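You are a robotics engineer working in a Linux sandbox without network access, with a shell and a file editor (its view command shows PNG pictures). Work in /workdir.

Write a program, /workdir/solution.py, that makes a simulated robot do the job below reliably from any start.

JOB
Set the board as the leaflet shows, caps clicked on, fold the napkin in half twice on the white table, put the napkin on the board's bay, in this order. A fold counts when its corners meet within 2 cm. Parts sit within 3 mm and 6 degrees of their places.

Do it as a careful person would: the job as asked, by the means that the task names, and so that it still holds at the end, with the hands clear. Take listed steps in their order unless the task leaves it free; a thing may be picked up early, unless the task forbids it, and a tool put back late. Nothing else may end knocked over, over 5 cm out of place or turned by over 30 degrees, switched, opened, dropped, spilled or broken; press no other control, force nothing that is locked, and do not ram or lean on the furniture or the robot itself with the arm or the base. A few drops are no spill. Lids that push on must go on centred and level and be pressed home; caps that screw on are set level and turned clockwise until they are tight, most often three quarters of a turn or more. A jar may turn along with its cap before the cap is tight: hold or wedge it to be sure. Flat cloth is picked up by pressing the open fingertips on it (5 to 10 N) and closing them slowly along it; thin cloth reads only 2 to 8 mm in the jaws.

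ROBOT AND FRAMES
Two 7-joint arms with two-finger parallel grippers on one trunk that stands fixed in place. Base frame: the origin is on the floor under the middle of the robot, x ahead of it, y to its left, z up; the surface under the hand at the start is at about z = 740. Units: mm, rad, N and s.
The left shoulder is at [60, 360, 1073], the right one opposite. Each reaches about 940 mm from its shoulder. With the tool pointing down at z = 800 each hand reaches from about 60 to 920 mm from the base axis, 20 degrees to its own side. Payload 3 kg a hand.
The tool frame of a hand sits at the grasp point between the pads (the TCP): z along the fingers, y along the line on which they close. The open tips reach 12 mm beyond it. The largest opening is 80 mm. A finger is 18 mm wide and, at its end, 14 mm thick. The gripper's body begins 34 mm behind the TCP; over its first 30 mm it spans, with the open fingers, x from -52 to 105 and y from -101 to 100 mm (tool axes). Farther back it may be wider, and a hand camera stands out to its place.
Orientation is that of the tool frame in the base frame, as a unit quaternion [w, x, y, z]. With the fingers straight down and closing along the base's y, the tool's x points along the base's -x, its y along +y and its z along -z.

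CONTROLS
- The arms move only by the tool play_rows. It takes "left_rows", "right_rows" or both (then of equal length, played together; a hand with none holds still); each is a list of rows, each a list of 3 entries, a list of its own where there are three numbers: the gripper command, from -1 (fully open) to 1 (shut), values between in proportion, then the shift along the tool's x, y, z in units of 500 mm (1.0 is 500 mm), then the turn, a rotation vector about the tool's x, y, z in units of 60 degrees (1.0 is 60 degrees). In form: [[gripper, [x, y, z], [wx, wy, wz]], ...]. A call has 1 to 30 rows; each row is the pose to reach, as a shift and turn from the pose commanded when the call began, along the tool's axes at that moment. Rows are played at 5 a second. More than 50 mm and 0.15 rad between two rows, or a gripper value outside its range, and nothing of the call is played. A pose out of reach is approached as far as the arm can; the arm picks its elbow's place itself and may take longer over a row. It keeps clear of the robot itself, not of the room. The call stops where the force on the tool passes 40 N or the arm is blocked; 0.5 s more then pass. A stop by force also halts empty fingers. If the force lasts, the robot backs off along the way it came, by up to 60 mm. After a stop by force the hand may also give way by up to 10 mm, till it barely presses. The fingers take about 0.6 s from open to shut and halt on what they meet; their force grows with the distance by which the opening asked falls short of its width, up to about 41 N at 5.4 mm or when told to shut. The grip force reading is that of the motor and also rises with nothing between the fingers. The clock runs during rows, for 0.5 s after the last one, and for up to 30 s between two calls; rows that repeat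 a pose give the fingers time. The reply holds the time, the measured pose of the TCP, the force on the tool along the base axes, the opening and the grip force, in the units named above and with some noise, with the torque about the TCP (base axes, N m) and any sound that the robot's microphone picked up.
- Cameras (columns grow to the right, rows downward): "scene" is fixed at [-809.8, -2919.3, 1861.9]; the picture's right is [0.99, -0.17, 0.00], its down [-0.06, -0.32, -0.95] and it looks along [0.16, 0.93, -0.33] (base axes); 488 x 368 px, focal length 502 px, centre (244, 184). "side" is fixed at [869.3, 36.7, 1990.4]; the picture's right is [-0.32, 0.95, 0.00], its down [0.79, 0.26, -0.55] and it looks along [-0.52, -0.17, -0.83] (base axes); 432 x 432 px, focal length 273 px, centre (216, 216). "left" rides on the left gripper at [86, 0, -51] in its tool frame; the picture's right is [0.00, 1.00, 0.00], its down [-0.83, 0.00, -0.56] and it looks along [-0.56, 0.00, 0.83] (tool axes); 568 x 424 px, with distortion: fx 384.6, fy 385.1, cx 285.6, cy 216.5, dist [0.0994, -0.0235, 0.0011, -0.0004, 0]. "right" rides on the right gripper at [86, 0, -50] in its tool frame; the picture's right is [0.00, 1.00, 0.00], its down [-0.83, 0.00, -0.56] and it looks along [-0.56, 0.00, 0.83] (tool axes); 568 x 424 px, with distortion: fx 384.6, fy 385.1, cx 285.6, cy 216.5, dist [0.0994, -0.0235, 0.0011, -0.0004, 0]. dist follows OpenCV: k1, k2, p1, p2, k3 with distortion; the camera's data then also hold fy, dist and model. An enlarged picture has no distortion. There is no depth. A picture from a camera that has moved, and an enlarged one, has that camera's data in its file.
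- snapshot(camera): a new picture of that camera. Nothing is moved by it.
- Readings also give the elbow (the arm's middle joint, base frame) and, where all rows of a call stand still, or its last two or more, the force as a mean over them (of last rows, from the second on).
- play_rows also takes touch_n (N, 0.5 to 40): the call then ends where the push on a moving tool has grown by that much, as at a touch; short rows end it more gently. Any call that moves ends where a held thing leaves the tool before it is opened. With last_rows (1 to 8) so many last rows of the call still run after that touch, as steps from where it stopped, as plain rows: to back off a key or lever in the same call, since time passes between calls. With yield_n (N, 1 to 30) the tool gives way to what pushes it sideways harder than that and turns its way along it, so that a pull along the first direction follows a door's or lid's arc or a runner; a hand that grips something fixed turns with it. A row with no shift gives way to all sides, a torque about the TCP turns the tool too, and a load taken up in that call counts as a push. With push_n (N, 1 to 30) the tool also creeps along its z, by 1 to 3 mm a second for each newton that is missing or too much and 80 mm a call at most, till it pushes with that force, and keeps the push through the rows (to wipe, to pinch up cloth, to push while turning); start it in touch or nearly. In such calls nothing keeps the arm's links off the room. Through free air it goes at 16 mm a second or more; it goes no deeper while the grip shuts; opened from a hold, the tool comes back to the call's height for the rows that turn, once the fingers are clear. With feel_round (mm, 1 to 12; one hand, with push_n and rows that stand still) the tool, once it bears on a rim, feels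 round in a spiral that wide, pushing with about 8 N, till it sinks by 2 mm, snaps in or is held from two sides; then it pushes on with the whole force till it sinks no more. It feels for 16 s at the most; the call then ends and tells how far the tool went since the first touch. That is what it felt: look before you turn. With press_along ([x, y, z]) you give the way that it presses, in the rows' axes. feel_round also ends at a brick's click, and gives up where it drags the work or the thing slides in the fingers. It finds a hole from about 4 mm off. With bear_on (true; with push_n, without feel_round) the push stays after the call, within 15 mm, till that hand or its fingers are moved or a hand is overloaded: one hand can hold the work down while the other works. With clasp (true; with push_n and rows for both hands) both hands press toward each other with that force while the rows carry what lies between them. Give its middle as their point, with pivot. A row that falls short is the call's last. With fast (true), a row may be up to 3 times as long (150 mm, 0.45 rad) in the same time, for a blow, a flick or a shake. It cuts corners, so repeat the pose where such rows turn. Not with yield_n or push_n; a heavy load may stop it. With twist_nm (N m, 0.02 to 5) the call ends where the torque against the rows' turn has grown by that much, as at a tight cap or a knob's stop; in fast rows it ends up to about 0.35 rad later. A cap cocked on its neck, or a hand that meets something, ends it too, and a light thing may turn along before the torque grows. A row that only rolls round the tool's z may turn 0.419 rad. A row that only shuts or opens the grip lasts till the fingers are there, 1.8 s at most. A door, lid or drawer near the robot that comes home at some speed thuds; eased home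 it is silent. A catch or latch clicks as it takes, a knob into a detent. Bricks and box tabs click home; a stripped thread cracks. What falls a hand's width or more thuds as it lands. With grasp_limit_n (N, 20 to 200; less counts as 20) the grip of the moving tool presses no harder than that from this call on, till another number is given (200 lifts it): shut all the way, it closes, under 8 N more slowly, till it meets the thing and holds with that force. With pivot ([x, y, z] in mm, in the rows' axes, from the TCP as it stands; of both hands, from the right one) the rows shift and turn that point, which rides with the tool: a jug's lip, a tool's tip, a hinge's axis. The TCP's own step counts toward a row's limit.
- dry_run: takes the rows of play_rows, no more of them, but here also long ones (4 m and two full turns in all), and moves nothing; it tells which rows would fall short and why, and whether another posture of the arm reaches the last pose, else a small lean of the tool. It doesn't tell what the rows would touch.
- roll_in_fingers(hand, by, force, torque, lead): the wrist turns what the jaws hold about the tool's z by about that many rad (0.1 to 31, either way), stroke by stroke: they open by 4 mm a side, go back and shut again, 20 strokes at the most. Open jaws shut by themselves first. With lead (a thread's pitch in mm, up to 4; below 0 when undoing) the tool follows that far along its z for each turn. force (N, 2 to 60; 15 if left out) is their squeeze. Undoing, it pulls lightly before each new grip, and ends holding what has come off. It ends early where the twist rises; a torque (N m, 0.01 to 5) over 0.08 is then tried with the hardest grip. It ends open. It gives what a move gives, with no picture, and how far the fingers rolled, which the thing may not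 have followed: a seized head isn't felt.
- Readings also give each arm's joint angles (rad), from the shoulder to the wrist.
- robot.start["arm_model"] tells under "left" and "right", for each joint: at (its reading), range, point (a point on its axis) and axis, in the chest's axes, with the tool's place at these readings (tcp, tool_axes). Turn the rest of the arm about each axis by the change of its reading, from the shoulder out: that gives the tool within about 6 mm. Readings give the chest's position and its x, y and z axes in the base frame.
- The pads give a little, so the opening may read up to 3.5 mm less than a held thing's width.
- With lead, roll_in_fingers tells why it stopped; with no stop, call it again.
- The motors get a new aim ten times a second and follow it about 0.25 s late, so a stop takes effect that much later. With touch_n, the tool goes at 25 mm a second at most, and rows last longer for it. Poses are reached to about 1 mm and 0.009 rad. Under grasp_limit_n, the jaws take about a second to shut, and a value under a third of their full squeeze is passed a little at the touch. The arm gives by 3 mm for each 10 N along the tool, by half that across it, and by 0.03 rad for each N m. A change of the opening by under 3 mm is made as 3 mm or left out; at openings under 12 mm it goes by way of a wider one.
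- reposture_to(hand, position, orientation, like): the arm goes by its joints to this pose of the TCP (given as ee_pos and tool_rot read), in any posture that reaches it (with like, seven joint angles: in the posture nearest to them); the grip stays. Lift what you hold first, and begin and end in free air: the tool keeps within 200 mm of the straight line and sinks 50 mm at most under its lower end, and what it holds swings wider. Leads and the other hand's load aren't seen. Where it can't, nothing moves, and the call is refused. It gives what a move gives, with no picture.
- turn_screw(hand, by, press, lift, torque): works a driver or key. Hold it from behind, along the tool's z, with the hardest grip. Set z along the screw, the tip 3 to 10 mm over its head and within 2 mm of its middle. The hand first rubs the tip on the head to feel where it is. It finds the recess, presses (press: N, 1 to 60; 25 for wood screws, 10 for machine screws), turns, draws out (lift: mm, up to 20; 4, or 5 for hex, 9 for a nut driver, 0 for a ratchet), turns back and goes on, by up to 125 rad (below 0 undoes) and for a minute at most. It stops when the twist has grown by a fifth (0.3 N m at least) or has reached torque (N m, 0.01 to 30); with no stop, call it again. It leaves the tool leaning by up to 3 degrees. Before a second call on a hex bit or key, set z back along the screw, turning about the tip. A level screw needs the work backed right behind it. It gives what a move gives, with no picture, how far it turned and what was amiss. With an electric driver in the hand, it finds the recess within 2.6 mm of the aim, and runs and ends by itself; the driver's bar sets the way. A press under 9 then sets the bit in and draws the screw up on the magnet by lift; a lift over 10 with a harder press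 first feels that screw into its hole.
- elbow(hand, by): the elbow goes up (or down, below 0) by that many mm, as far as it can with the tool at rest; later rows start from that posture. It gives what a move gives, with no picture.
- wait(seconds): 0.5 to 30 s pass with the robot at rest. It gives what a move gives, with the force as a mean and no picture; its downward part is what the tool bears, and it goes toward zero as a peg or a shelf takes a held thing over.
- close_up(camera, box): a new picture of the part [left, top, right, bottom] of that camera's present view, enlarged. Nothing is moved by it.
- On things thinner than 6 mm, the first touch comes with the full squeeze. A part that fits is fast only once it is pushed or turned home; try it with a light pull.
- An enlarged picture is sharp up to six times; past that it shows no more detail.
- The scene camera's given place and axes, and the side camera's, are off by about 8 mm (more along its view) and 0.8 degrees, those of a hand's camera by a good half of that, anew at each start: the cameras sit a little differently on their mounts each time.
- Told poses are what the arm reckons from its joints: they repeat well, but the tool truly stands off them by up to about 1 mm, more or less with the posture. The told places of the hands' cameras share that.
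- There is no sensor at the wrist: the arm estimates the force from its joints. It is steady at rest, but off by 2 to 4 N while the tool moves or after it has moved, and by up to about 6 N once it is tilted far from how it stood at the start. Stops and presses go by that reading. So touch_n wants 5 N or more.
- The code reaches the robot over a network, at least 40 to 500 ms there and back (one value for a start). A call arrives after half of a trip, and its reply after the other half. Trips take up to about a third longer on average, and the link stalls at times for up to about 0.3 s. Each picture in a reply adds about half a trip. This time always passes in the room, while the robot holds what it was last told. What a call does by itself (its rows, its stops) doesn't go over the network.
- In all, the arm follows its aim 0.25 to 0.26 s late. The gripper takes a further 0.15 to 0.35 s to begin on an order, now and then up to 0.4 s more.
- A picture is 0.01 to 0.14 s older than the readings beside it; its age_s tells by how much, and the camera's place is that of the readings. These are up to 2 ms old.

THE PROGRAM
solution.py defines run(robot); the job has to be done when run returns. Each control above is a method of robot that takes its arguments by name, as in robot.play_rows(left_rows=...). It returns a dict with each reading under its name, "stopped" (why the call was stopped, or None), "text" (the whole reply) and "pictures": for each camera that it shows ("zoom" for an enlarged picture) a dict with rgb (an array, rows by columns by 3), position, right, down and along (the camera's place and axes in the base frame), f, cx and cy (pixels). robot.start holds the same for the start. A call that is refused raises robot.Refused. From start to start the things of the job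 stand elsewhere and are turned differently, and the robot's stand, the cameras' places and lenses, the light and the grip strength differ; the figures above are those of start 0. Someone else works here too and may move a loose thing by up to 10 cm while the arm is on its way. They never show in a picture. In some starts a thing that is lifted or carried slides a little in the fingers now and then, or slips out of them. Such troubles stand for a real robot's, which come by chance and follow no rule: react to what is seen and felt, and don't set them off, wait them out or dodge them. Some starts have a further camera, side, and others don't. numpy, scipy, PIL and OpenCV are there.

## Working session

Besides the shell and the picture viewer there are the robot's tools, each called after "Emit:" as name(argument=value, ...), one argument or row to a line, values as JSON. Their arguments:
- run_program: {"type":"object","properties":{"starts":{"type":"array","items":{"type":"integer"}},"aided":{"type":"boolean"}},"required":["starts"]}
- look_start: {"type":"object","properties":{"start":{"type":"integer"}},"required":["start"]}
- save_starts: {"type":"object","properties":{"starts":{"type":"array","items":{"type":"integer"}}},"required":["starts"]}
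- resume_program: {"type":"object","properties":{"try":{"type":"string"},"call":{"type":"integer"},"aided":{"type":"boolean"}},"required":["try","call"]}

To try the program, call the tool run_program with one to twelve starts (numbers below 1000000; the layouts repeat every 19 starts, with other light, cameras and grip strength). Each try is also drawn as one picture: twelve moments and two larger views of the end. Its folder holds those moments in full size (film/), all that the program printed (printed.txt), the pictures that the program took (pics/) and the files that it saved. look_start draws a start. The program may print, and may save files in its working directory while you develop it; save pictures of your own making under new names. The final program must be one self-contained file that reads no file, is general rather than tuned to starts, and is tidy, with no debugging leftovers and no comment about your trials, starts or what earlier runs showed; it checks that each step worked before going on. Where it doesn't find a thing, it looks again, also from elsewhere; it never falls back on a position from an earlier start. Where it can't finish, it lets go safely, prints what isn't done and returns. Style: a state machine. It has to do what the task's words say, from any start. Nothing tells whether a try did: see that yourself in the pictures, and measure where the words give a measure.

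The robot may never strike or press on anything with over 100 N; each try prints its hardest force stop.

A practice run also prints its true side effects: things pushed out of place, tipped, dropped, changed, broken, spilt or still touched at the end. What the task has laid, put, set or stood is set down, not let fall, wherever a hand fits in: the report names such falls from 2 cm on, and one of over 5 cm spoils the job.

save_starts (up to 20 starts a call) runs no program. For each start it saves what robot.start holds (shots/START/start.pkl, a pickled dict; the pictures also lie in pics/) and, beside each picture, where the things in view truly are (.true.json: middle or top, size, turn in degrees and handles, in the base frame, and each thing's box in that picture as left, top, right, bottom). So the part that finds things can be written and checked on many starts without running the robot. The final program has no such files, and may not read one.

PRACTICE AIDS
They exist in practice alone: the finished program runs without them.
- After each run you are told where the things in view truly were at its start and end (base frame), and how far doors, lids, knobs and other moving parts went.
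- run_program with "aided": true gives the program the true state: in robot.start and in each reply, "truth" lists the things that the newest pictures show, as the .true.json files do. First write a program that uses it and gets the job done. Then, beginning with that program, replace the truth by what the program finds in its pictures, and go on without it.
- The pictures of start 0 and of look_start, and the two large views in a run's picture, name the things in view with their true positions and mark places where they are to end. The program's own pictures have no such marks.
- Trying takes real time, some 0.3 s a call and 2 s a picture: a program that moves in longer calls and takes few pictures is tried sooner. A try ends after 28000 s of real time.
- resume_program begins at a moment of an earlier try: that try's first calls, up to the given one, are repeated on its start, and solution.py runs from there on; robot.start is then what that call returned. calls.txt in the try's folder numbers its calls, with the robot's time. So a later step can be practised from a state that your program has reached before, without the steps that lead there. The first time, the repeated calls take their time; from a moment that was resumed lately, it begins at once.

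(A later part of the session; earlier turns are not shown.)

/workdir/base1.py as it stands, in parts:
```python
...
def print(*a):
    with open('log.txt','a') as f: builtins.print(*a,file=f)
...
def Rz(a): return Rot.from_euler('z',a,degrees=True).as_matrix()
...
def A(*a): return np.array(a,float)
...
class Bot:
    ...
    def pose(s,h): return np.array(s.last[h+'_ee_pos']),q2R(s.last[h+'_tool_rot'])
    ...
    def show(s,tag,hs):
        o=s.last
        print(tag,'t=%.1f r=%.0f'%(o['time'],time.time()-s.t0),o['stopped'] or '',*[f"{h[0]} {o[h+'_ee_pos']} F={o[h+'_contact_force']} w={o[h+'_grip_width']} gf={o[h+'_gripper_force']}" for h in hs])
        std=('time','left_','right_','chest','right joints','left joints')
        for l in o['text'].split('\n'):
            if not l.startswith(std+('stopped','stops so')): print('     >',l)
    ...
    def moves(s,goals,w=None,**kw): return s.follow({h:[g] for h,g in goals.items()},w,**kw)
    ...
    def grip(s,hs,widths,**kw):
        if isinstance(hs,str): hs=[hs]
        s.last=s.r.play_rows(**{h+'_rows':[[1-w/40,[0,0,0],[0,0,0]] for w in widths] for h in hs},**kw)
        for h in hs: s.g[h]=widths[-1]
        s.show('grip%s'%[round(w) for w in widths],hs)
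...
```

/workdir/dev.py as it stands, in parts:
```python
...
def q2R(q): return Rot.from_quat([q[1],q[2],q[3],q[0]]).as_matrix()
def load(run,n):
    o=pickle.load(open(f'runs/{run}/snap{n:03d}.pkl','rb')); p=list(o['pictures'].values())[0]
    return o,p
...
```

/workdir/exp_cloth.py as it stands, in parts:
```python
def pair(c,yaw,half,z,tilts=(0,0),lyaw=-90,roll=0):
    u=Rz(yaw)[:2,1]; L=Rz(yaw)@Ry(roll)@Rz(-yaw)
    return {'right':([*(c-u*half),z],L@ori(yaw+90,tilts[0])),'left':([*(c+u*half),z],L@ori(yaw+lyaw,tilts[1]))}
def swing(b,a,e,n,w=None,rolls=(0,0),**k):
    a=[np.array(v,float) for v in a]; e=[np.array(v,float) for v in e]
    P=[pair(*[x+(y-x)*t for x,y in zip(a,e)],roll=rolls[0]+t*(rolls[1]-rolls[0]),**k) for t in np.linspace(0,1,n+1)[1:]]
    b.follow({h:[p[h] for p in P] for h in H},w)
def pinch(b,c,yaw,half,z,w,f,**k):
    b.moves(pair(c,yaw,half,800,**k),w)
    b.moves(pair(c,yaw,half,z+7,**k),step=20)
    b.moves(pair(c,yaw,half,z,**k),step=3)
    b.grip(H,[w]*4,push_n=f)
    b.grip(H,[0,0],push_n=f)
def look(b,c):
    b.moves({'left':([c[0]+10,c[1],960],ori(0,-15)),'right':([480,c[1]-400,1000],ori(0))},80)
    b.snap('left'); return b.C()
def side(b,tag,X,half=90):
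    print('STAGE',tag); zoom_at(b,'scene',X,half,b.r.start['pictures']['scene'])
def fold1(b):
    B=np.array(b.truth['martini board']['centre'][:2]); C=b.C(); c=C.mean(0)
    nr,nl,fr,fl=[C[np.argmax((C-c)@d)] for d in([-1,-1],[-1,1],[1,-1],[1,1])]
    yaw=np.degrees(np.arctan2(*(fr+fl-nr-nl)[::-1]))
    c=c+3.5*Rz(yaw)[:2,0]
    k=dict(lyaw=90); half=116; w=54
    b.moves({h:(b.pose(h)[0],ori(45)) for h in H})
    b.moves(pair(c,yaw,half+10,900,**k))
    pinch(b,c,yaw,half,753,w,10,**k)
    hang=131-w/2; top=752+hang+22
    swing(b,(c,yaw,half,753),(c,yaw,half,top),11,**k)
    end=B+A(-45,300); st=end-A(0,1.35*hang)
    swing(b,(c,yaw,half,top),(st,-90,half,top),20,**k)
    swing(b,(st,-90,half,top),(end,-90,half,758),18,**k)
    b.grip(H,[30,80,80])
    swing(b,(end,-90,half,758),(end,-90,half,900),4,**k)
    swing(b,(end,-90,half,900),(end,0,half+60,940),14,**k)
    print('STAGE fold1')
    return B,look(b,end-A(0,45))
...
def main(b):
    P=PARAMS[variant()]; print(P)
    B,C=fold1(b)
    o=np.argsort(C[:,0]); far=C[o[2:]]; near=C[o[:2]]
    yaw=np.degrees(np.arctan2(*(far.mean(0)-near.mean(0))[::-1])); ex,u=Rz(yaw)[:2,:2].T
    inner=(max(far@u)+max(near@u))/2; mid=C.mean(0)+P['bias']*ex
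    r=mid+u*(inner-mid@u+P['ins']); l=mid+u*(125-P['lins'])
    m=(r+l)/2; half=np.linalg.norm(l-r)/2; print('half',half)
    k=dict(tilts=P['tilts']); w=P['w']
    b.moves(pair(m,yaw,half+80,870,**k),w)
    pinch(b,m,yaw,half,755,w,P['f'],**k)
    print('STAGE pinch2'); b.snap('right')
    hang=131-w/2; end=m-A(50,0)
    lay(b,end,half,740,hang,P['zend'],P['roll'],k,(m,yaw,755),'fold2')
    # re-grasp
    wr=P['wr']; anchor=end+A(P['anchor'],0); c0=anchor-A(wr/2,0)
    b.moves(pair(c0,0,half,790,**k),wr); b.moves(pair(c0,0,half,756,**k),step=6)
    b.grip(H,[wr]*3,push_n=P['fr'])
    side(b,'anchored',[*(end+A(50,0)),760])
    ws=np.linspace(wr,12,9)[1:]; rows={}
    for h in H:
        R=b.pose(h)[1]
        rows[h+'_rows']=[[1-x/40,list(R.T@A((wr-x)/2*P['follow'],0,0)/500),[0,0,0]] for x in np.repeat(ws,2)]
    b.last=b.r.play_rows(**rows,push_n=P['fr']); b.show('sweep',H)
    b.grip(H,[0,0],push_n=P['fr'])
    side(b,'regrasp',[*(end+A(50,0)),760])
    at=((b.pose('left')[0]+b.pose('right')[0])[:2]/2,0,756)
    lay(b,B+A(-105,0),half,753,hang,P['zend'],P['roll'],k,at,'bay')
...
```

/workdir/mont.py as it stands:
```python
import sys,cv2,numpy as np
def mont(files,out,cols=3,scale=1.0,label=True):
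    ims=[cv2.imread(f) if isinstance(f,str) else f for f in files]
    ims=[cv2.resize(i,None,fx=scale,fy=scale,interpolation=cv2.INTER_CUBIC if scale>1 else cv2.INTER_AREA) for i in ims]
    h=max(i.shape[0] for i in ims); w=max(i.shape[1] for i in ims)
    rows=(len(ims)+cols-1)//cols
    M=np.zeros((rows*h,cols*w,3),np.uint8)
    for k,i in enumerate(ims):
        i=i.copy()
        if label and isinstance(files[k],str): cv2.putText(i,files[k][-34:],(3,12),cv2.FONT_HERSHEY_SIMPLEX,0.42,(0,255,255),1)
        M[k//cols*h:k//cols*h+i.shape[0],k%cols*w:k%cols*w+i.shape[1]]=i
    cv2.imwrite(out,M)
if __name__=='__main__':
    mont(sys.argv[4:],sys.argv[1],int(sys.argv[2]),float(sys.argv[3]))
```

```bash
cd /workdir; cat > cl.py <<'EOF'
import sys,re,glob,pickle,numpy as np,cv2
from mont import mont
def summary(d):
    print('==',d); stage=''; last=''
    for l in open(d+'/log.txt'):
        if l.startswith('{'): print(l.strip())
        elif l.startswith('STAGE'): stage=l[6:].strip()
        elif 'snap' in l[:9]:
            C=np.array(eval(l[l.index('[['):l.index(']]')+2])); sp=max(np.linalg.norm(a-b) for a in C for b in C)
            print('  %-11s'%stage,str(C.tolist()).replace(' ',''),l[l.index(']]')+2:].strip(),'spread %.0f'%sp,'|',last); stage=''
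        elif ' t=' in l:
            last=' '.join('%s/%s'%m for m in re.findall(r'w=([\d.]+) gf=([\d.]+)',l))
            if 'stopped' in l or 'short' in l: print('  !!',l[:200].strip())
        elif not l.startswith('half'): print('  ',l[:200].rstrip())
def pics(ds,out,scale=0.62):
    cols=[]
    for d in ds:
        ims=[]
        for f in sorted(glob.glob(d+'/snap*.pkl')):
            p=list(pickle.load(open(f,'rb'))['pictures'].values())[0]
            im=cv2.resize((255*(p['rgb'][...,::-1]/255.)**0.7).astype(np.uint8),(488,368))[50:330].copy()
            cv2.putText(im,d[-9:]+'/'+f[-6:-4],(4,18),0,0.6,(0,255,255),2); ims.append(im)
        cols.append(ims)
    n=max(map(len,cols)); z=np.zeros_like(cols[0][0])
    mont([c[i] if i<len(c) else z for i in range(1,n) for c in cols],out,len(cols),scale)
if __name__=='__main__':
    ds=sorted(glob.glob('runs/'+sys.argv[1]+'_*'))
    for d in ds: summary(d)
    pics(ds,'v/a.png',float(sys.argv[2]) if len(sys.argv)>2 else 0.62)
EOF
python3 cl.py 014
```

```text
== runs/014_start36
{'bias': 0, 'ins': 15, 'lins': 14, 'tilts': (4, 8), 'w': 55, 'f': 26, 'zend': 21, 'roll': 0, 'wr': 50, 'anchor': 12, 'fr': 20, 'follow': 0}
        > left hand out of reach, approached as far as the arm can: row 20 (row 20: the arm would meet the other arm; short by 9.0 mm and 0.052 rad)
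  !! move t=22.6 r=68 stopped in row 3 (right hand): the arm was blocked; the commanded pose is now the measured one r [354.2, -46.5, 872.8] F=[0.4, -0.9, -1.5] w=2.0 gf=24.0 l [585.2, -42.6, 874.4] F=[-4.
        > the right wrist leant on something, up to 11 N
        > the left forearm leant on something, up to 6 N
  !! move t=28.3 r=79 stopped in row 7 (left hand): the arm was blocked (arm near the other arm); the commanded pose is now the measured one r [351.6, 91.0, 824.6] F=[-0.7, 2.2, 0.9] w=79.9 gf=0.1 l [586.0
        > right hand out of reach, approached as far as the arm can: row 7 (row 7: the arm would meet the other arm; short by 14.0 mm and 0.0 rad)
  fold1       [[591,-55,741],[336,-44,741],[337,-53,741],[586,-62,741]] 778.0 0.38 spread 255 | 79.9/0.0 79.9/0.0
  !! grip[55, 55, 55, 55] t=43.5 r=111 stopped in row 3 (left hand): the force on the tool passed its limit at 40 N (the readings are from after the stop) (hand on the other arm); the commanded pose is now
  pinch2      [[572,-59,741],[358,-53,741],[353,-64,741],[568,-66,741]] 765.0 0.3 spread 219 | 7.3/11.4 0.0/16.2
  fold2 hang  [[599,44,743],[529,-11,741],[577,-90,758],[614,-46,752]] 895.0 0.17 spread 137 | 2.4/23.6 0.0/16.8
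  fold2 laid  [[521,76,741],[492,-13,741],[497,-104,755],[534,-56,752]] 798.0 0.25 spread 182 | 2.4/24.1 0.0/16.7
  fold2 free  [[518,99,741],[510,2,741],[505,-104,753],[560,-56,743]] 776.0 0.28 spread 204 | 70.4/0.0 70.0/0.0
  anchored    [[516,101,741],[509,2,741],[505,-104,753],[561,-57,743]] 777.0 0.28 spread 206 | 49.5/0.0 49.8/0.0
  !! sweep t=70.9 r=238 stopped in row 3 (left hand): the force on the tool passed its limit at 40 N (the readings are from after the stop) (hand on the other arm); the commanded pose is now the measured o
  regrasp     [[519,101,741],[508,1,741],[506,-104,753],[559,-56,743]] 782.0 0.28 spread 206 | 0.0/18.2 0.0/14.0
  bay hang    [[519,101,741],[508,1,741],[506,-104,753],[559,-56,743]] 782.0 0.28 spread 206 | 0.0/18.5 0.0/13.6
  bay laid    [[519,101,741],[508,1,741],[506,-104,753],[559,-56,743]] 782.0 0.28 spread 206 | 0.0/18.3 0.0/14.3
  bay free    [[519,101,741],[508,1,741],[506,-104,753],[559,-56,743]] 782.0 0.28 spread 206 | 70.0/0.0 70.0/0.2
              [[519,101,741],[508,1,741],[506,-104,753],[559,-56,743]] 782.0 0.28 spread 206 | 80.1/0.1 80.1/0.0
== runs/014_start38
{'bias': 0, 'ins': 15, 'lins': 14, 'tilts': (4, 8), 'w': 58, 'f': 22, 'zend': 21, 'roll': 0, 'wr': 50, 'anchor': 2, 'fr': 8, 'follow': 1}
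  fold1       [[601,30,741],[341,30,741],[340,25,742],[597,31,742]] 756.0 0.54 spread 261 | 79.6/0.2 80.0/0.1
  pinch2      [[579,32,741],[367,33,741],[366,30,742],[568,33,744]] 773.0 0.39 spread 213 | 3.1/36.3 2.3/35.8
  fold2 hang  [[593,48,755],[568,41,759],[566,46,762],[592,34,775]] 894.0 0.1 spread 31 | 3.0/35.6 2.3/36.0
  fold2 laid  [[532,49,741],[524,56,741],[505,34,741],[516,35,741]] 771.0 0.23 spread 31 | 3.0/36.0 2.3/36.5
  fold2 free  [[533,30,741],[526,41,741],[502,24,741],[514,20,742]] 768.0 0.26 spread 32 | 69.9/0.0 70.5/0.0
  anchored    [[532,29,741],[527,41,741],[502,23,741],[514,20,742]] 768.0 0.27 spread 31 | 49.9/0.1 50.2/0.0
  regrasp     [[534,36,741],[529,46,741],[505,27,741],[512,24,741]] 768.0 0.25 spread 31 | 3.6/36.1 0.0/24.6
  bay hang    [[572,-240,768],[572,-235,769],[582,-250,790],[581,-243,800]] 902.0 0.14 spread 33 | 2.5/35.8 0.0/25.0
  bay laid    [[516,-251,754],[520,-232,754],[496,-253,754],[487,-256,753]] 792.0 0.24 spread 41 | 2.5/36.4 0.0/25.5
  bay free    [[514,-255,754],[519,-235,754],[494,-255,754],[487,-256,753]] 787.0 0.26 spread 38 | 70.5/0.1 69.9/0.1
              [[514,-255,754],[519,-235,754],[494,-255,754],[487,-256,753]] 787.0 0.26 spread 38 | 80.0/0.1 80.0/0.2
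== runs/014_start43
{'bias': 0, 'ins': 15, 'lins': 14, 'tilts': (4, 8), 'w': 58, 'f': 22, 'zend': 32, 'roll': 0, 'wr': 50, 'anchor': 8, 'fr': 8, 'follow': 1}
  fold1       [[653,28,741],[392,29,741],[391,26,742],[648,30,742]] 756.0 0.53 spread 262 | 79.9/0.0 79.9/0.0
  pinch2      [[634,33,741],[418,35,741],[416,29,742],[622,35,742]] 765.0 0.43 spread 218 | 2.9/42.1 6.6/24.4
  fold2 hang  [[631,43,756],[607,38,761],[606,45,762],[634,34,774]] 895.0 0.1 spread 32 | 2.9/42.0 2.8/8.5
  fold2 laid  [[576,33,741],[572,58,741],[556,45,741],[561,27,741]] 785.0 0.23 spread 33 | 2.9/41.5 2.8/8.6
  fold2 free  [[580,32,741],[574,61,741],[558,49,741],[567,29,742]] 779.0 0.26 spread 33 | 69.9/0.1 69.9/0.1
  anchored    [[582,33,741],[576,62,741],[559,49,741],[570,31,741]] 767.0 0.26 spread 32 | 49.8/0.1 49.7/0.1
  regrasp     [[580,30,741],[576,60,741],[560,46,741],[567,30,741]] 773.0 0.22 spread 31 | 3.4/11.2 2.9/13.9
  bay hang    [[628,-207,771],[609,-186,778],[606,-195,788],[626,-213,790]] 916.0 0.09 spread 34 | 3.1/10.3 2.8/13.1
  bay laid    [[572,-214,754],[561,-186,754],[544,-198,754],[555,-219,754]] 804.0 0.23 spread 34 | 3.1/10.3 2.8/12.9
  bay free    [[571,-216,754],[561,-186,754],[544,-197,754],[554,-220,754]] 785.0 0.28 spread 35 | 70.1/0.0 69.9/0.0
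              [[571,-216,754],[561,-186,754],[544,-197,754],[554,-220,754]] 785.0 0.28 spread 35 | 79.9/0.2 79.8/0.1
== runs/014_start44
{'bias': 0, 'ins': 15, 'lins': 14, 'tilts': (4, 8), 'w': 62, 'f': 22, 'zend': 30, 'roll': -25, 'wr': 50, 'anchor': 14, 'fr': 8, 'follow': 1}
  fold1       [[653,-21,741],[392,-21,741],[391,-25,742],[650,-19,742]] 756.0 0.53 spread 262 | 80.0/0.0 80.0/0.0
  pinch2      [[631,-13,741],[416,-14,741],[414,-19,742],[621,-11,743]] 764.0 0.43 spread 217 | 11.1/42.5 2.4/41.3
  fold2 hang  [[635,20,746],[616,9,742],[615,-15,755],[639,-5,772]] 888.0 0.11 spread 41 | 10.8/42.0 2.4/42.1
  fold2 laid  [[594,16,741],[595,7,741],[578,-17,741],[575,-12,746]] 781.0 0.26 spread 37 | 9.0/41.5 2.2/41.8
  fold2 free  [[599,7,741],[597,6,741],[578,-17,741],[580,-13,745]] 770.0 0.27 spread 32 | 70.0/0.1 70.3/0.0
  anchored    [[599,7,741],[597,5,741],[578,-17,741],[581,-12,746]] 762.0 0.27 spread 32 | 49.9/0.1 50.1/0.1
  regrasp     [[602,7,741],[601,5,740],[581,-18,741],[576,-12,745]] 763.0 0.25 spread 33 | 4.3/6.7 2.4/41.5
  bay hang    [[594,-242,763],[592,-251,756],[599,-272,771],[619,-261,787]] 902.0 0.09 spread 42 | 2.2/42.3 2.4/42.0
  bay laid    [[592,-248,754],[587,-259,754],[569,-274,754],[553,-268,756]] 790.0 0.26 spread 44 | 2.1/42.4 2.4/42.4
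  bay free    [[590,-248,754],[584,-259,754],[565,-274,754],[552,-268,756]] 774.0 0.29 spread 43 | 70.0/0.1 70.3/0.1
              [[590,-248,754],[584,-259,754],[565,-274,754],[552,-268,756]] 774.0 0.29 spread 43 | 80.0/0.1 80.0/0.0
```

View /workdir/v/a.png

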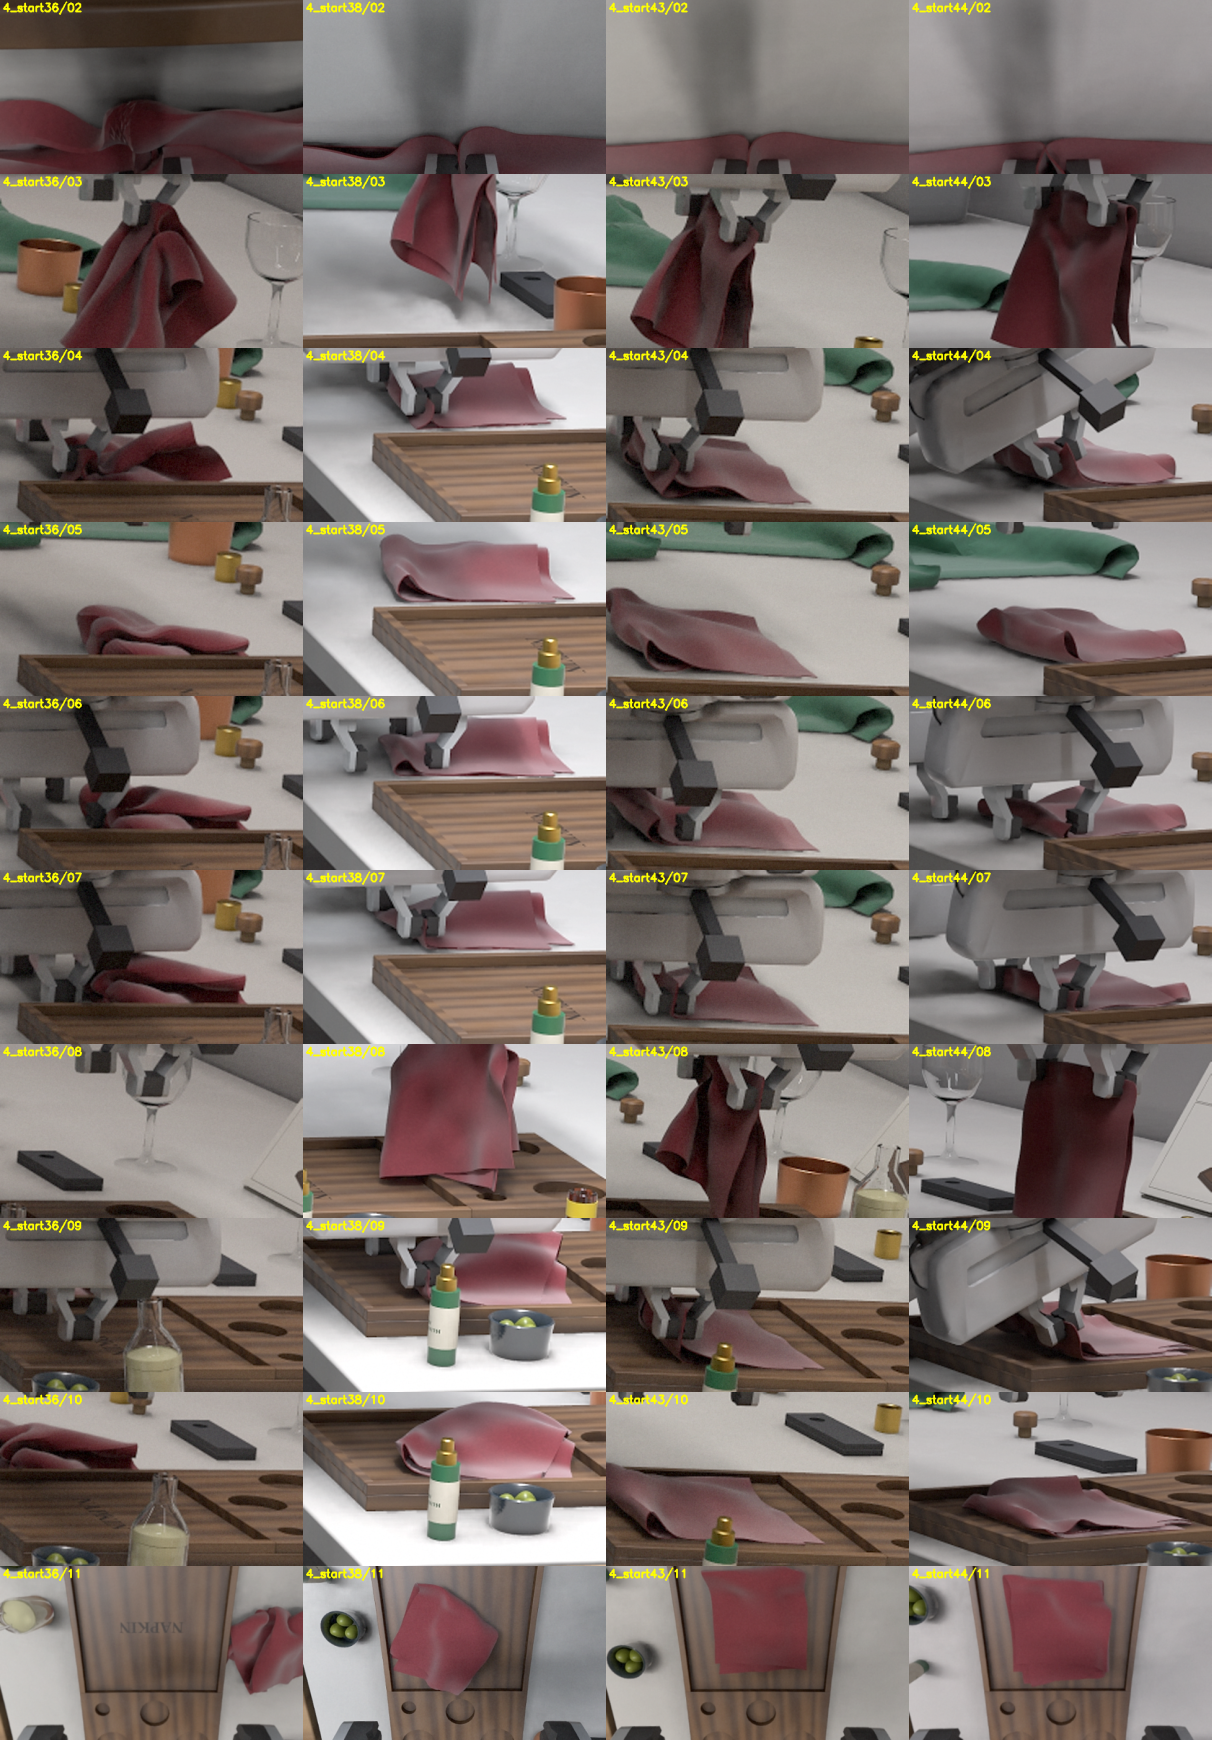

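```bash
cd /workdir
python3 - <<'EOF'
from dev import *
for run,n in [('012_start19',4),('012_start24',4),('012_start25',4),('012_start26',4),('012_start30',4),('014_start38',2),('014_start43',2),('014_start44',2)]+[('013_start24',k) for k in (3,4,5,6,7,8,11,12,13,14,15,18,19)]:
    o,p=load(run,n); s=o['state']; out=[]
    for h in ('right','left'):
        R=q2R(s[h+'_tool_rot']); out.append(f"{h[0]} F={s[h+'_contact_force']} T={s[h+'_torque']} yz={R[2,1]:.4f} y={R[:2,1].round(1)} w={s[h+'_grip_width']}")
    print(run,n,*out)
EOF
```

```text
012_start19 4 r F=[-1.5, -5.7, 14.2] T=[0.03, -0.27, -0.08] yz=-0.0004 y=[-1. -0.] w=1.9 l F=[0.2, 3.3, 11.5] T=[-0.17, -0.11, 0.0] yz=0.0062 y=[1. 0.] w=2.3
012_start24 4 r F=[0.7, -6.9, 18.2] T=[0.16, 0.19, 0.27] yz=-0.0044 y=[-1. -0.] w=3.0 l F=[5.7, 3.5, 17.5] T=[-0.01, 0.17, 0.09] yz=-0.0074 y=[1. 0.] w=2.6
012_start25 4 r F=[-2.4, -7.4, 25.5] T=[0.29, 0.17, 0.32] yz=-0.0072 y=[-1. -0.] w=2.3 l F=[1.3, 5.0, 24.9] T=[-0.16, 0.17, -0.14] yz=0.0068 y=[1. 0.] w=2.3
012_start26 4 r F=[-5.6, -11.3, 28.1] T=[0.88, 0.3, -0.05] yz=-0.0043 y=[-1. -0.] w=3.4 l F=[-8.0, 14.2, 35.9] T=[-0.68, 0.15, -0.05] yz=-0.0051 y=[1. 0.] w=2.9
012_start30 4 r F=[-3.3, -13.1, 22.2] T=[0.92, 0.22, 0.02] yz=-0.0069 y=[-1.  0.] w=2.2 l F=[1.7, 12.8, 18.1] T=[-0.62, 0.73, 0.09] yz=0.0016 y=[ 1. -0.] w=1.9
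014_start38 2 r F=[1.2, -3.5, 14.5] T=[0.4, -0.16, 0.14] yz=-0.0047 y=[-1. -0.] w=3.1 l F=[2.1, 2.7, 10.7] T=[-0.19, -0.14, -0.1] yz=0.0020 y=[1. 0.] w=2.3
014_start43 2 r F=[-1.1, -5.3, 21.5] T=[0.03, -0.02, 0.28] yz=-0.0072 y=[-1. -0.] w=2.9 l F=[-0.2, 4.3, 20.5] T=[-0.05, 0.28, -0.05] yz=0.0067 y=[1. 0.] w=6.6
014_start44 2 r F=[-5.0, -4.7, 20.6] T=[0.08, 0.03, -0.18] yz=-0.0030 y=[-1. -0.] w=11.1 l F=[0.2, 4.5, 21.7] T=[-0.17, 0.14, -0.12] yz=0.0067 y=[1. 0.] w=2.4
013_start24 3 r F=[1.1, 0.6, 2.9] T=[-0.44, 0.16, 0.23] yz=-0.0045 y=[-1.  0.] w=80.0 l F=[0.9, -0.9, 2.1] T=[-0.01, 0.13, 0.12] yz=-0.0014 y=[ 1. -0.] w=80.0
013_start24 4 r F=[0.9, 1.0, 2.5] T=[-0.52, 0.27, 0.3] yz=-0.0045 y=[-1.  0.] w=80.0 l F=[-2.0, -0.8, 10.1] T=[0.06, -0.18, 0.12] yz=0.0014 y=[ 1. -0.] w=34.7
013_start24 5 r F=[0.9, 0.9, 2.5] T=[-0.53, 0.27, 0.3] yz=-0.0045 y=[-1.  0.] w=80.0 l F=[1.2, -2.0, 9.4] T=[-0.01, 0.04, 0.12] yz=0.0028 y=[ 1. -0.] w=21.8
013_start24 6 r F=[0.9, 1.0, 2.4] T=[-0.53, 0.27, 0.3] yz=-0.0045 y=[-1.  0.] w=80.0 l F=[-1.7, -1.0, 11.5] T=[-0.03, 0.04, 0.17] yz=0.0042 y=[ 1. -0.] w=12.2
013_start24 7 r F=[0.8, 1.0, 2.6] T=[-0.54, 0.27, 0.3] yz=-0.0045 y=[-1.  0.] w=80.0 l F=[-2.3, -1.3, 10.3] T=[0.05, -0.03, 0.1] yz=0.0042 y=[ 1. -0.] w=2.0
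013_start24 8 r F=[0.9, 1.0, 2.6] T=[-0.53, 0.27, 0.3] yz=-0.0045 y=[-1.  0.] w=80.0 l F=[-0.8, -1.3, -0.9] T=[-0.01, -0.12, 0.1] yz=-0.0028 y=[ 1. -0.] w=2.0
013_start24 11 r F=[1.4, 1.0, 2.6] T=[-0.65, 0.33, 0.27] yz=-0.0045 y=[-1.  0.] w=80.0 l F=[-0.4, 0.1, 20.5] T=[0.05, 0.3, 0.17] yz=0.0014 y=[ 1. -0.] w=35.8
013_start24 12 r F=[1.5, 1.0, 2.6] T=[-0.64, 0.33, 0.29] yz=-0.0045 y=[-1.  0.] w=80.0 l F=[-0.7, -1.2, 21.1] T=[0.04, 0.11, 0.19] yz=0.0028 y=[ 1. -0.] w=20.7
013_start24 13 r F=[1.4, 1.0, 2.6] T=[-0.64, 0.33, 0.28] yz=-0.0045 y=[-1.  0.] w=80.0 l F=[0.3, -1.4, 20.1] T=[0.2, -0.05, 0.23] yz=0.0014 y=[ 1. -0.] w=11.8
013_start24 14 r F=[1.5, 0.9, 2.5] T=[-0.63, 0.33, 0.28] yz=-0.0045 y=[-1.  0.] w=80.0 l F=[-0.7, -1.0, 20.1] T=[0.0, -0.11, 0.09] yz=0.0028 y=[1. 0.] w=3.5
013_start24 15 r F=[1.5, 0.9, 2.4] T=[-0.63, 0.33, 0.29] yz=-0.0045 y=[-1.  0.] w=80.0 l F=[-1.4, -1.6, -1.2] T=[0.07, -0.17, 0.07] yz=-0.0000 y=[ 1. -0.] w=3.2
013_start24 18 r F=[1.6, 1.2, 2.0] T=[-0.56, 0.38, 0.29] yz=-0.0045 y=[-1.  0.] w=80.0 l F=[-1.9, -0.6, 10.0] T=[0.14, -0.03, 0.08] yz=0.0014 y=[1. 0.] w=34.7
013_start24 19 r F=[1.6, 1.2, 2.1] T=[-0.57, 0.39, 0.3] yz=-0.0045 y=[-1.  0.] w=80.0 l F=[0.4, -2.0, 10.4] T=[0.25, 0.2, 0.11] yz=0.0028 y=[1. 0.] w=21.7
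```

```bash
cd /workdir
python3 - <<'EOF'
s=open('exp_cloth.py').read()
a=s.index('def pinch'); e=s.index('def look')
s=s[:a]+'''def pinch(b,c,yaw,half,z,w,f,level=0,**k):
    b.moves(pair(c,yaw,half,800,**k),w)
    b.moves(pair(c,yaw,half,z+7,**k),step=20)
    T0={h:np.array(b.last[h+'_torque']) for h in H}; u=Rz(yaw)[:,1]
    b.moves(pair(c,yaw,half,z,**k),step=3)
    b.grip(H,[w]*4,push_n=f)
    for i in range(level+1):
        T={h:np.array(b.last[h+'_torque'])-T0[h] for h in H}
        print('LEVEL',*['%s Tu=%.2f Tx=%.2f F=%s'%(h[0],T[h]@u,T[h]@Rz(yaw)[:,0],b.last[h+'_contact_force']) for h in H])
        if i==level: break
        b.last=b.r.play_rows(**{h+'_rows':[[1-w/40,[0,0,0],list(b.pose(h)[1].T@u*(T[h]@u)*0.03/np.radians(60))]]*4 for h in H},push_n=f); b.show('level',H)
    b.grip(H,[0,0],push_n=f)
'''+s[e:]
a=s.index('    end=B+A(-45,300)'); e=s.index('def lay')
s=s[:a]+'''    Y=-50; ex=Rz(Y)[:2,0]; end=B+A(-50,275)-45*ex; st=end+1.35*hang*ex
    swing(b,(c,yaw,half,top),(st,Y,half,top),14,**k)
    swing(b,(st,Y,half,top),(end,Y,half,758),18,**k)
    b.grip(H,[30,80,80])
    swing(b,(end,Y,half,758),(end,Y,half,900),4,**k)
    swing(b,(end,Y,half,900),(end,0,half+60,940),8,**k)
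    print('STAGE fold1')
    return B,look(b,end+45*ex)
'''+s[e:]
s=s.replace("o=np.argsort(C[:,0]); far","o=np.argsort(C@Rz(40)[:2,0]); far")
s=s.replace("pinch(b,m,yaw,half,755,w,P['f'],**k)","pinch(b,m,yaw,half,755,w,P['f'],P['level'],**k); half+=P['tens']")
s=s.replace("end=m-A(50,0)","end=B+A(-100,255)")
s=s.replace("    # re-grasp\n","    if not P['bay']: print('STAGE top'); look(b,end+A(45,0)); return\n")
s=s.replace("    side(b,'anchored',[*(end+A(50,0)),760])\n","")
s=s[:s.index('D=dict')]+"D=dict(bias=4,ins=15,lins=14,tilts=(10,12),w=50,f=24,zend=24,roll=0,wr=50,anchor=10,fr=8,follow=1,level=2,tens=1,bay=0)\n"
open('exp_cloth.py','w').write(s)
EOF
cat > par.py <<'EOF'
PARAMS={57:D,62:{**D,'w':47},63:{**D,'w':53},55:{**D,'ins':12,'tens':3,'bay':1}}
EOF
cat base1.py exp_cloth.py par.py > solution.py
```

```text
(no output)
```

Emit:
run_program(
  starts=[55,57,62,63],
  aided=true,
)

```text
start 55: the program ran to its end; ended at 113 s after 49 calls; force stops 0; side effects: none; picture: runs/015_start55/film.png
truly, at the start (base frame, mm): small martini glass middle [758.0, 90.0, 796.0], turned 47.0 degrees; copper cup middle [646.0, 294.0, 761.0], turned 114.0 degrees; olive dish middle [359.0, -368.0, 753.0], turned 112.0 degrees; vermouth atomiser middle [708.0, -418.0, 778.0], turned 26.0 degrees; small carafe middle [433.0, -362.0, 784.0], turned 0.0 degrees; carafe stopper middle [641.0, 171.0, 752.0], turned 93.0 degrees; atomiser cap middle [642.0, 218.0, 752.0], turned 118.0 degrees; napkin middle [461.0, 66.0, 740.0], its own corners [[313.0, 186.0, 741.0], [340.0, -73.0, 742.0], [601.0, -49.0, 741.0], [575.0, 209.0, 741.0]], 100% lying open; white table top [675.0, 360.0, 740.0], turned 90.0 degrees; board's bay top [450.0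, -210.0, 753.0], turned -90.0 degrees; martini board middle [515.0, -210.0, 751.0], turned -90.0 degrees; lemon bitters bottle middle [525.0, -545.0, 792.0], turned 12.0 degrees; small holder middle [660.0, 54.0, 746.0], turned -90.0 degrees; plum bitters bottle middle [607.0, -545.0, 792.0], turned 12.0 degrees; orange bitters bottle middle [690.0, -545.0, 792.0], turned 0.0 degrees
truly, at the end (base frame, mm): small martini glass middle [758.0, 90.0, 796.0], turned 47.0 degrees; copper cup middle [646.0, 294.0, 761.0], turned 114.0 degrees; olive dish middle [359.0, -368.0, 753.0], turned 112.0 degrees; vermouth atomiser middle [708.0, -418.0, 778.0], turned 26.0 degrees; small carafe middle [433.0, -362.0, 784.0], turned 0.0 degrees; carafe stopper middle [641.0, 171.0, 752.0], turned 93.0 degrees; atomiser cap middle [642.0, 218.0, 752.0], turned 118.0 degrees; napkin middle [515.0, -174.0, 767.0], its own corners [[549.0, -87.0, 741.0], [491.0, -104.0, 741.0], [520.0, -292.0, 754.0], [531.0, -285.0, 757.0]], 39% lying open; board's bay top [450.0, -210.0, 753.0], turned -90.0 degrees; martini board middle [515.0, -210.0, 751.0], turned -90.0 degrees; small holder middle [660.0, 54.0, 746.0], turned -90.0 degrees; lemon bitters bottle middle [525.0, -545.0, 792.0], turned 12.0 degrees; plum bitters bottle middle [607.0, -545.0, 792.0], turned 12.0 degrees; green t-shirt middle [504.0, 551.0, 753.0], its own corners (two of the hem, then the upper outer ends) [[698.0, 326.0, 742.0], [699.0, 746.0, 741.0], [379.0, 805.0, 752.0], [394.0, 318.0, 776.0]], the middle of its top edge [367.0, 562.0, 743.0], 45% lying open; orange bitters bottle middle [690.0, -545.0, 792.0], turned 0.0 degrees

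start 57: the program ran to its end; ended at 84 s after 34 calls; force stops 0; side effects: none; picture: runs/015_start57/film.png
truly, at the start (base frame, mm): small martini glass middle [675.0, 222.0, 796.0], turned 63.0 degrees; copper cup middle [652.0, -3.0, 761.0], turned 176.0 degrees; olive dish middle [451.0, -311.0, 753.0], turned 174.0 degrees; vermouth atomiser middle [384.0, -330.0, 778.0], turned -99.0 degrees; small carafe middle [777.0, -339.0, 784.0], turned -33.0 degrees; carafe stopper middle [765.0, 179.0, 752.0], turned 30.0 degrees; atomiser cap middle [721.0, -190.0, 752.0], turned -12.0 degrees; napkin middle [478.0, 105.0, 740.0], its own corners [[345.0, 241.0, 741.0], [341.0, -19.0, 742.0], [604.0, -26.0, 741.0], [608.0, 234.0, 741.0]], 100% lying open; white table top [675.0, 410.0, 740.0], turned 90.0 degrees; board's bay top [450.0, -160.0, 753.0], turned -90.0 degrees; small holder middle [660.0, 104.0, 746.0], turned -90.0 degrees; martini board middle [515.0, -160.0, 751.0], turned -90.0 degrees; lemon bitters bottle middle [525.0, -495.0, 792.0], turned 12.0 degrees; plum bitters bottle middle [607.0, -495.0, 792.0], turned 12.0 degrees; orange bitters bottle middle [690.0, -495.0, 792.0], turned 0.0 degrees; dasher holder middle [438.0, -645.0, 747.0], turned -90.0 degrees
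truly, at the end (base frame, mm): small martini glass middle [675.0, 222.0, 796.0], turned 63.0 degrees; copper cup middle [652.0, -3.0, 761.0], turned 176.0 degrees; olive dish middle [451.0, -311.0, 753.0], turned 174.0 degrees; vermouth atomiser middle [384.0, -330.0, 778.0], turned -99.0 degrees; small carafe middle [777.0, -339.0, 784.0], turned -33.0 degrees; atomiser cap middle [721.0, -190.0, 752.0], turned -12.0 degrees; napkin middle [463.0, 95.0, 749.0], its own corners [[526.0, 27.0, 743.0], [518.0, 39.0, 742.0], [513.0, 45.0, 741.0], [509.0, 21.0, 744.0]], 26% lying open; white table top [675.0, 410.0, 740.0], turned 90.0 degrees; board's bay top [450.0, -160.0, 753.0], turned -90.0 degrees; small holder middle [660.0, 104.0, 746.0], turned -90.0 degrees; lemon bitters bottle middle [525.0, -495.0, 792.0], turned 12.0 degrees; martini board middle [515.0, -160.0, 751.0], turned -90.0 degrees; plum bitters bottle middle [607.0, -495.0, 792.0], turned 12.0 degrees; orange dasher middle [464.0, -520.0, 772.0], turned 90.0 degrees; orange bitters bottle middle [690.0, -495.0, 792.0], turned 0.0 degrees; dasher holder middle [438.0, -645.0, 747.0], turned -90.0 degrees

start 62: the program ran to its end; ended at 68 s after 34 calls; force stops 0; side effects: none; picture: runs/015_start62/film.png
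truly, at the start (base frame, mm): small martini glass middle [817.0, 171.0, 796.0], turned 115.0 degrees; copper cup middle [769.0, -1.0, 761.0], turned -139.0 degrees; olive dish middle [547.0, -333.0, 753.0], turned -118.0 degrees; vermouth atomiser middle [438.0, -355.0, 778.0], turned -178.0 degrees; small carafe middle [777.0, -99.0, 784.0], turned 155.0 degrees; carafe stopper middle [727.0, 289.0, 752.0], turned 71.0 degrees; atomiser cap middle [782.0, 162.0, 752.0], turned 30.0 degrees; napkin middle [517.0, 113.0, 740.0], its own corners [[362.0, 224.0, 741.0], [402.0, -32.0, 742.0], [662.0, 5.0, 741.0], [622.0, 262.0, 741.0]], 100% lying open; white table top [725.0, 410.0, 740.0], turned 90.0 degrees; board's bay top [500.0, -160.0, 753.0], turned -90.0 degrees; small holder middle [717.0, 124.0, 746.0], turned -83.0 degrees; martini board middle [565.0, -160.0, 751.0], turned -90.0 degrees; lemon bitters bottle middle [575.0, -495.0, 792.0], turned 12.0 degrees; plum bitters bottle middle [657.0, -495.0, 792.0], turned 12.0 degrees; orange bitters bottle middle [740.0, -495.0, 792.0], turned 0.0 degrees; green t-shirt middle [554.0, 601.0, 753.0], its own corners (two of the hem, then the upper outer ends) [[748.0, 376.0, 742.0], [749.0, 797.0, 741.0], [429.0, 855.0, 752.0], [444.0, 368.0, 776.0]], the middle of its top edge [417.0, 612.0, 743.0], 45% lying open
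truly, at the end (base frame, mm): small martini glass middle [817.0, 171.0, 796.0], turned 115.0 degrees; copper cup middle [769.0, -1.0, 761.0], turned -139.0 degrees; olive dish middle [547.0, -333.0, 753.0], turned -118.0 degrees; vermouth atomiser middle [438.0, -355.0, 778.0], turned -178.0 degrees; small carafe middle [777.0, -99.0, 784.0], turned 155.0 degrees; carafe stopper middle [727.0, 289.0, 752.0], turned 71.0 degrees; napkin middle [530.0, 116.0, 749.0], its own corners [[611.0, 128.0, 744.0], [566.0, 148.0, 741.0], [559.0, 38.0, 741.0], [584.0, 37.0, 743.0]], 30% lying open; white table top [725.0, 410.0, 740.0], turned 90.0 degrees; board's bay top [500.0, -160.0, 753.0], turned -90.0 degrees; small holder middle [717.0, 124.0, 746.0], turned -83.0 degrees; lemon bitters bottle middle [575.0, -495.0, 792.0], turned 12.0 degrees; martini board middle [565.0, -160.0, 751.0], turned -90.0 degrees; orange dasher middle [514.0, -520.0, 772.0], turned 90.0 degrees; plum bitters bottle middle [657.0, -495.0, 792.0], turned 12.0 degrees; orange bitters bottle middle [740.0, -495.0, 792.0], turned 0.0 degrees; dasher holder middle [488.0, -645.0, 747.0], turned -90.0 degrees

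start 63: the program ran to its end; ended at 73 s after 34 calls; force stops 0; side effects: none; picture: runs/015_start63/film.png
truly, at the start (base frame, mm): small martini glass middle [814.0, 234.0, 796.0], turned 113.0 degrees; copper cup middle [731.0, -46.0, 761.0], turned 79.0 degrees; olive dish middle [473.0, -387.0, 753.0], turned 62.0 degrees; vermouth atomiser middle [561.0, -405.0, 778.0], turned 94.0 degrees; small carafe middle [714.0, -374.0, 784.0], turned -126.0 degrees; carafe stopper middle [737.0, 184.0, 752.0], turned 158.0 degrees; atomiser cap middle [798.0, 13.0, 752.0], turned -44.0 degrees; napkin middle [521.0, 96.0, 740.0], its own corners [[396.0, 239.0, 741.0], [377.0, -20.0, 742.0], [639.0, -42.0, 741.0], [658.0, 217.0, 741.0]], 100% lying open; white table top [725.0, 360.0, 740.0], turned 90.0 degrees; board's bay top [500.0, -210.0, 753.0], turned -90.0 degrees; small holder middle [710.0, 54.0, 746.0], turned -90.0 degrees; martini board middle [565.0, -210.0, 751.0], turned -90.0 degrees; lemon bitters bottle middle [575.0, -545.0, 792.0], turned 12.0 degrees; plum bitters bottle middle [657.0, -545.0, 792.0], turned 12.0 degrees
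truly, at the end (base frame, mm): small martini glass middle [814.0, 234.0, 796.0], turned 113.0 degrees; copper cup middle [731.0, -46.0, 761.0], turned 79.0 degrees; olive dish middle [473.0, -387.0, 753.0], turned 62.0 degrees; vermouth atomiser middle [561.0, -405.0, 778.0], turned 94.0 degrees; small carafe middle [714.0, -374.0, 784.0], turned -126.0 degrees; carafe stopper middle [737.0, 184.0, 752.0], turned 158.0 degrees; napkin middle [507.0, 62.0, 746.0], its own corners [[609.0, 32.0, 741.0], [584.0, 57.0, 741.0], [550.0, 14.0, 741.0], [578.0, -5.0, 741.0]], 33% lying open; white table top [725.0, 360.0, 740.0], turned 90.0 degrees; board's bay top [500.0, -210.0, 753.0], turned -90.0 degrees; small holder middle [710.0, 54.0, 746.0], turned -90.0 degrees; lemon bitters bottle middle [575.0, -545.0, 792.0], turned 12.0 degrees; martini board middle [565.0, -210.0, 751.0], turned -90.0 degrees; orange dasher middle [514.0, -570.0, 772.0], turned 90.0 degrees; blue dust cap middle [462.0, -570.0, 757.0], turned 90.0 degrees; plum bitters bottle middle [657.0, -545.0, 792.0], turned 12.0 degrees; orange bitters bottle middle [740.0, -545.0, 792.0], turned 0.0 degrees
```

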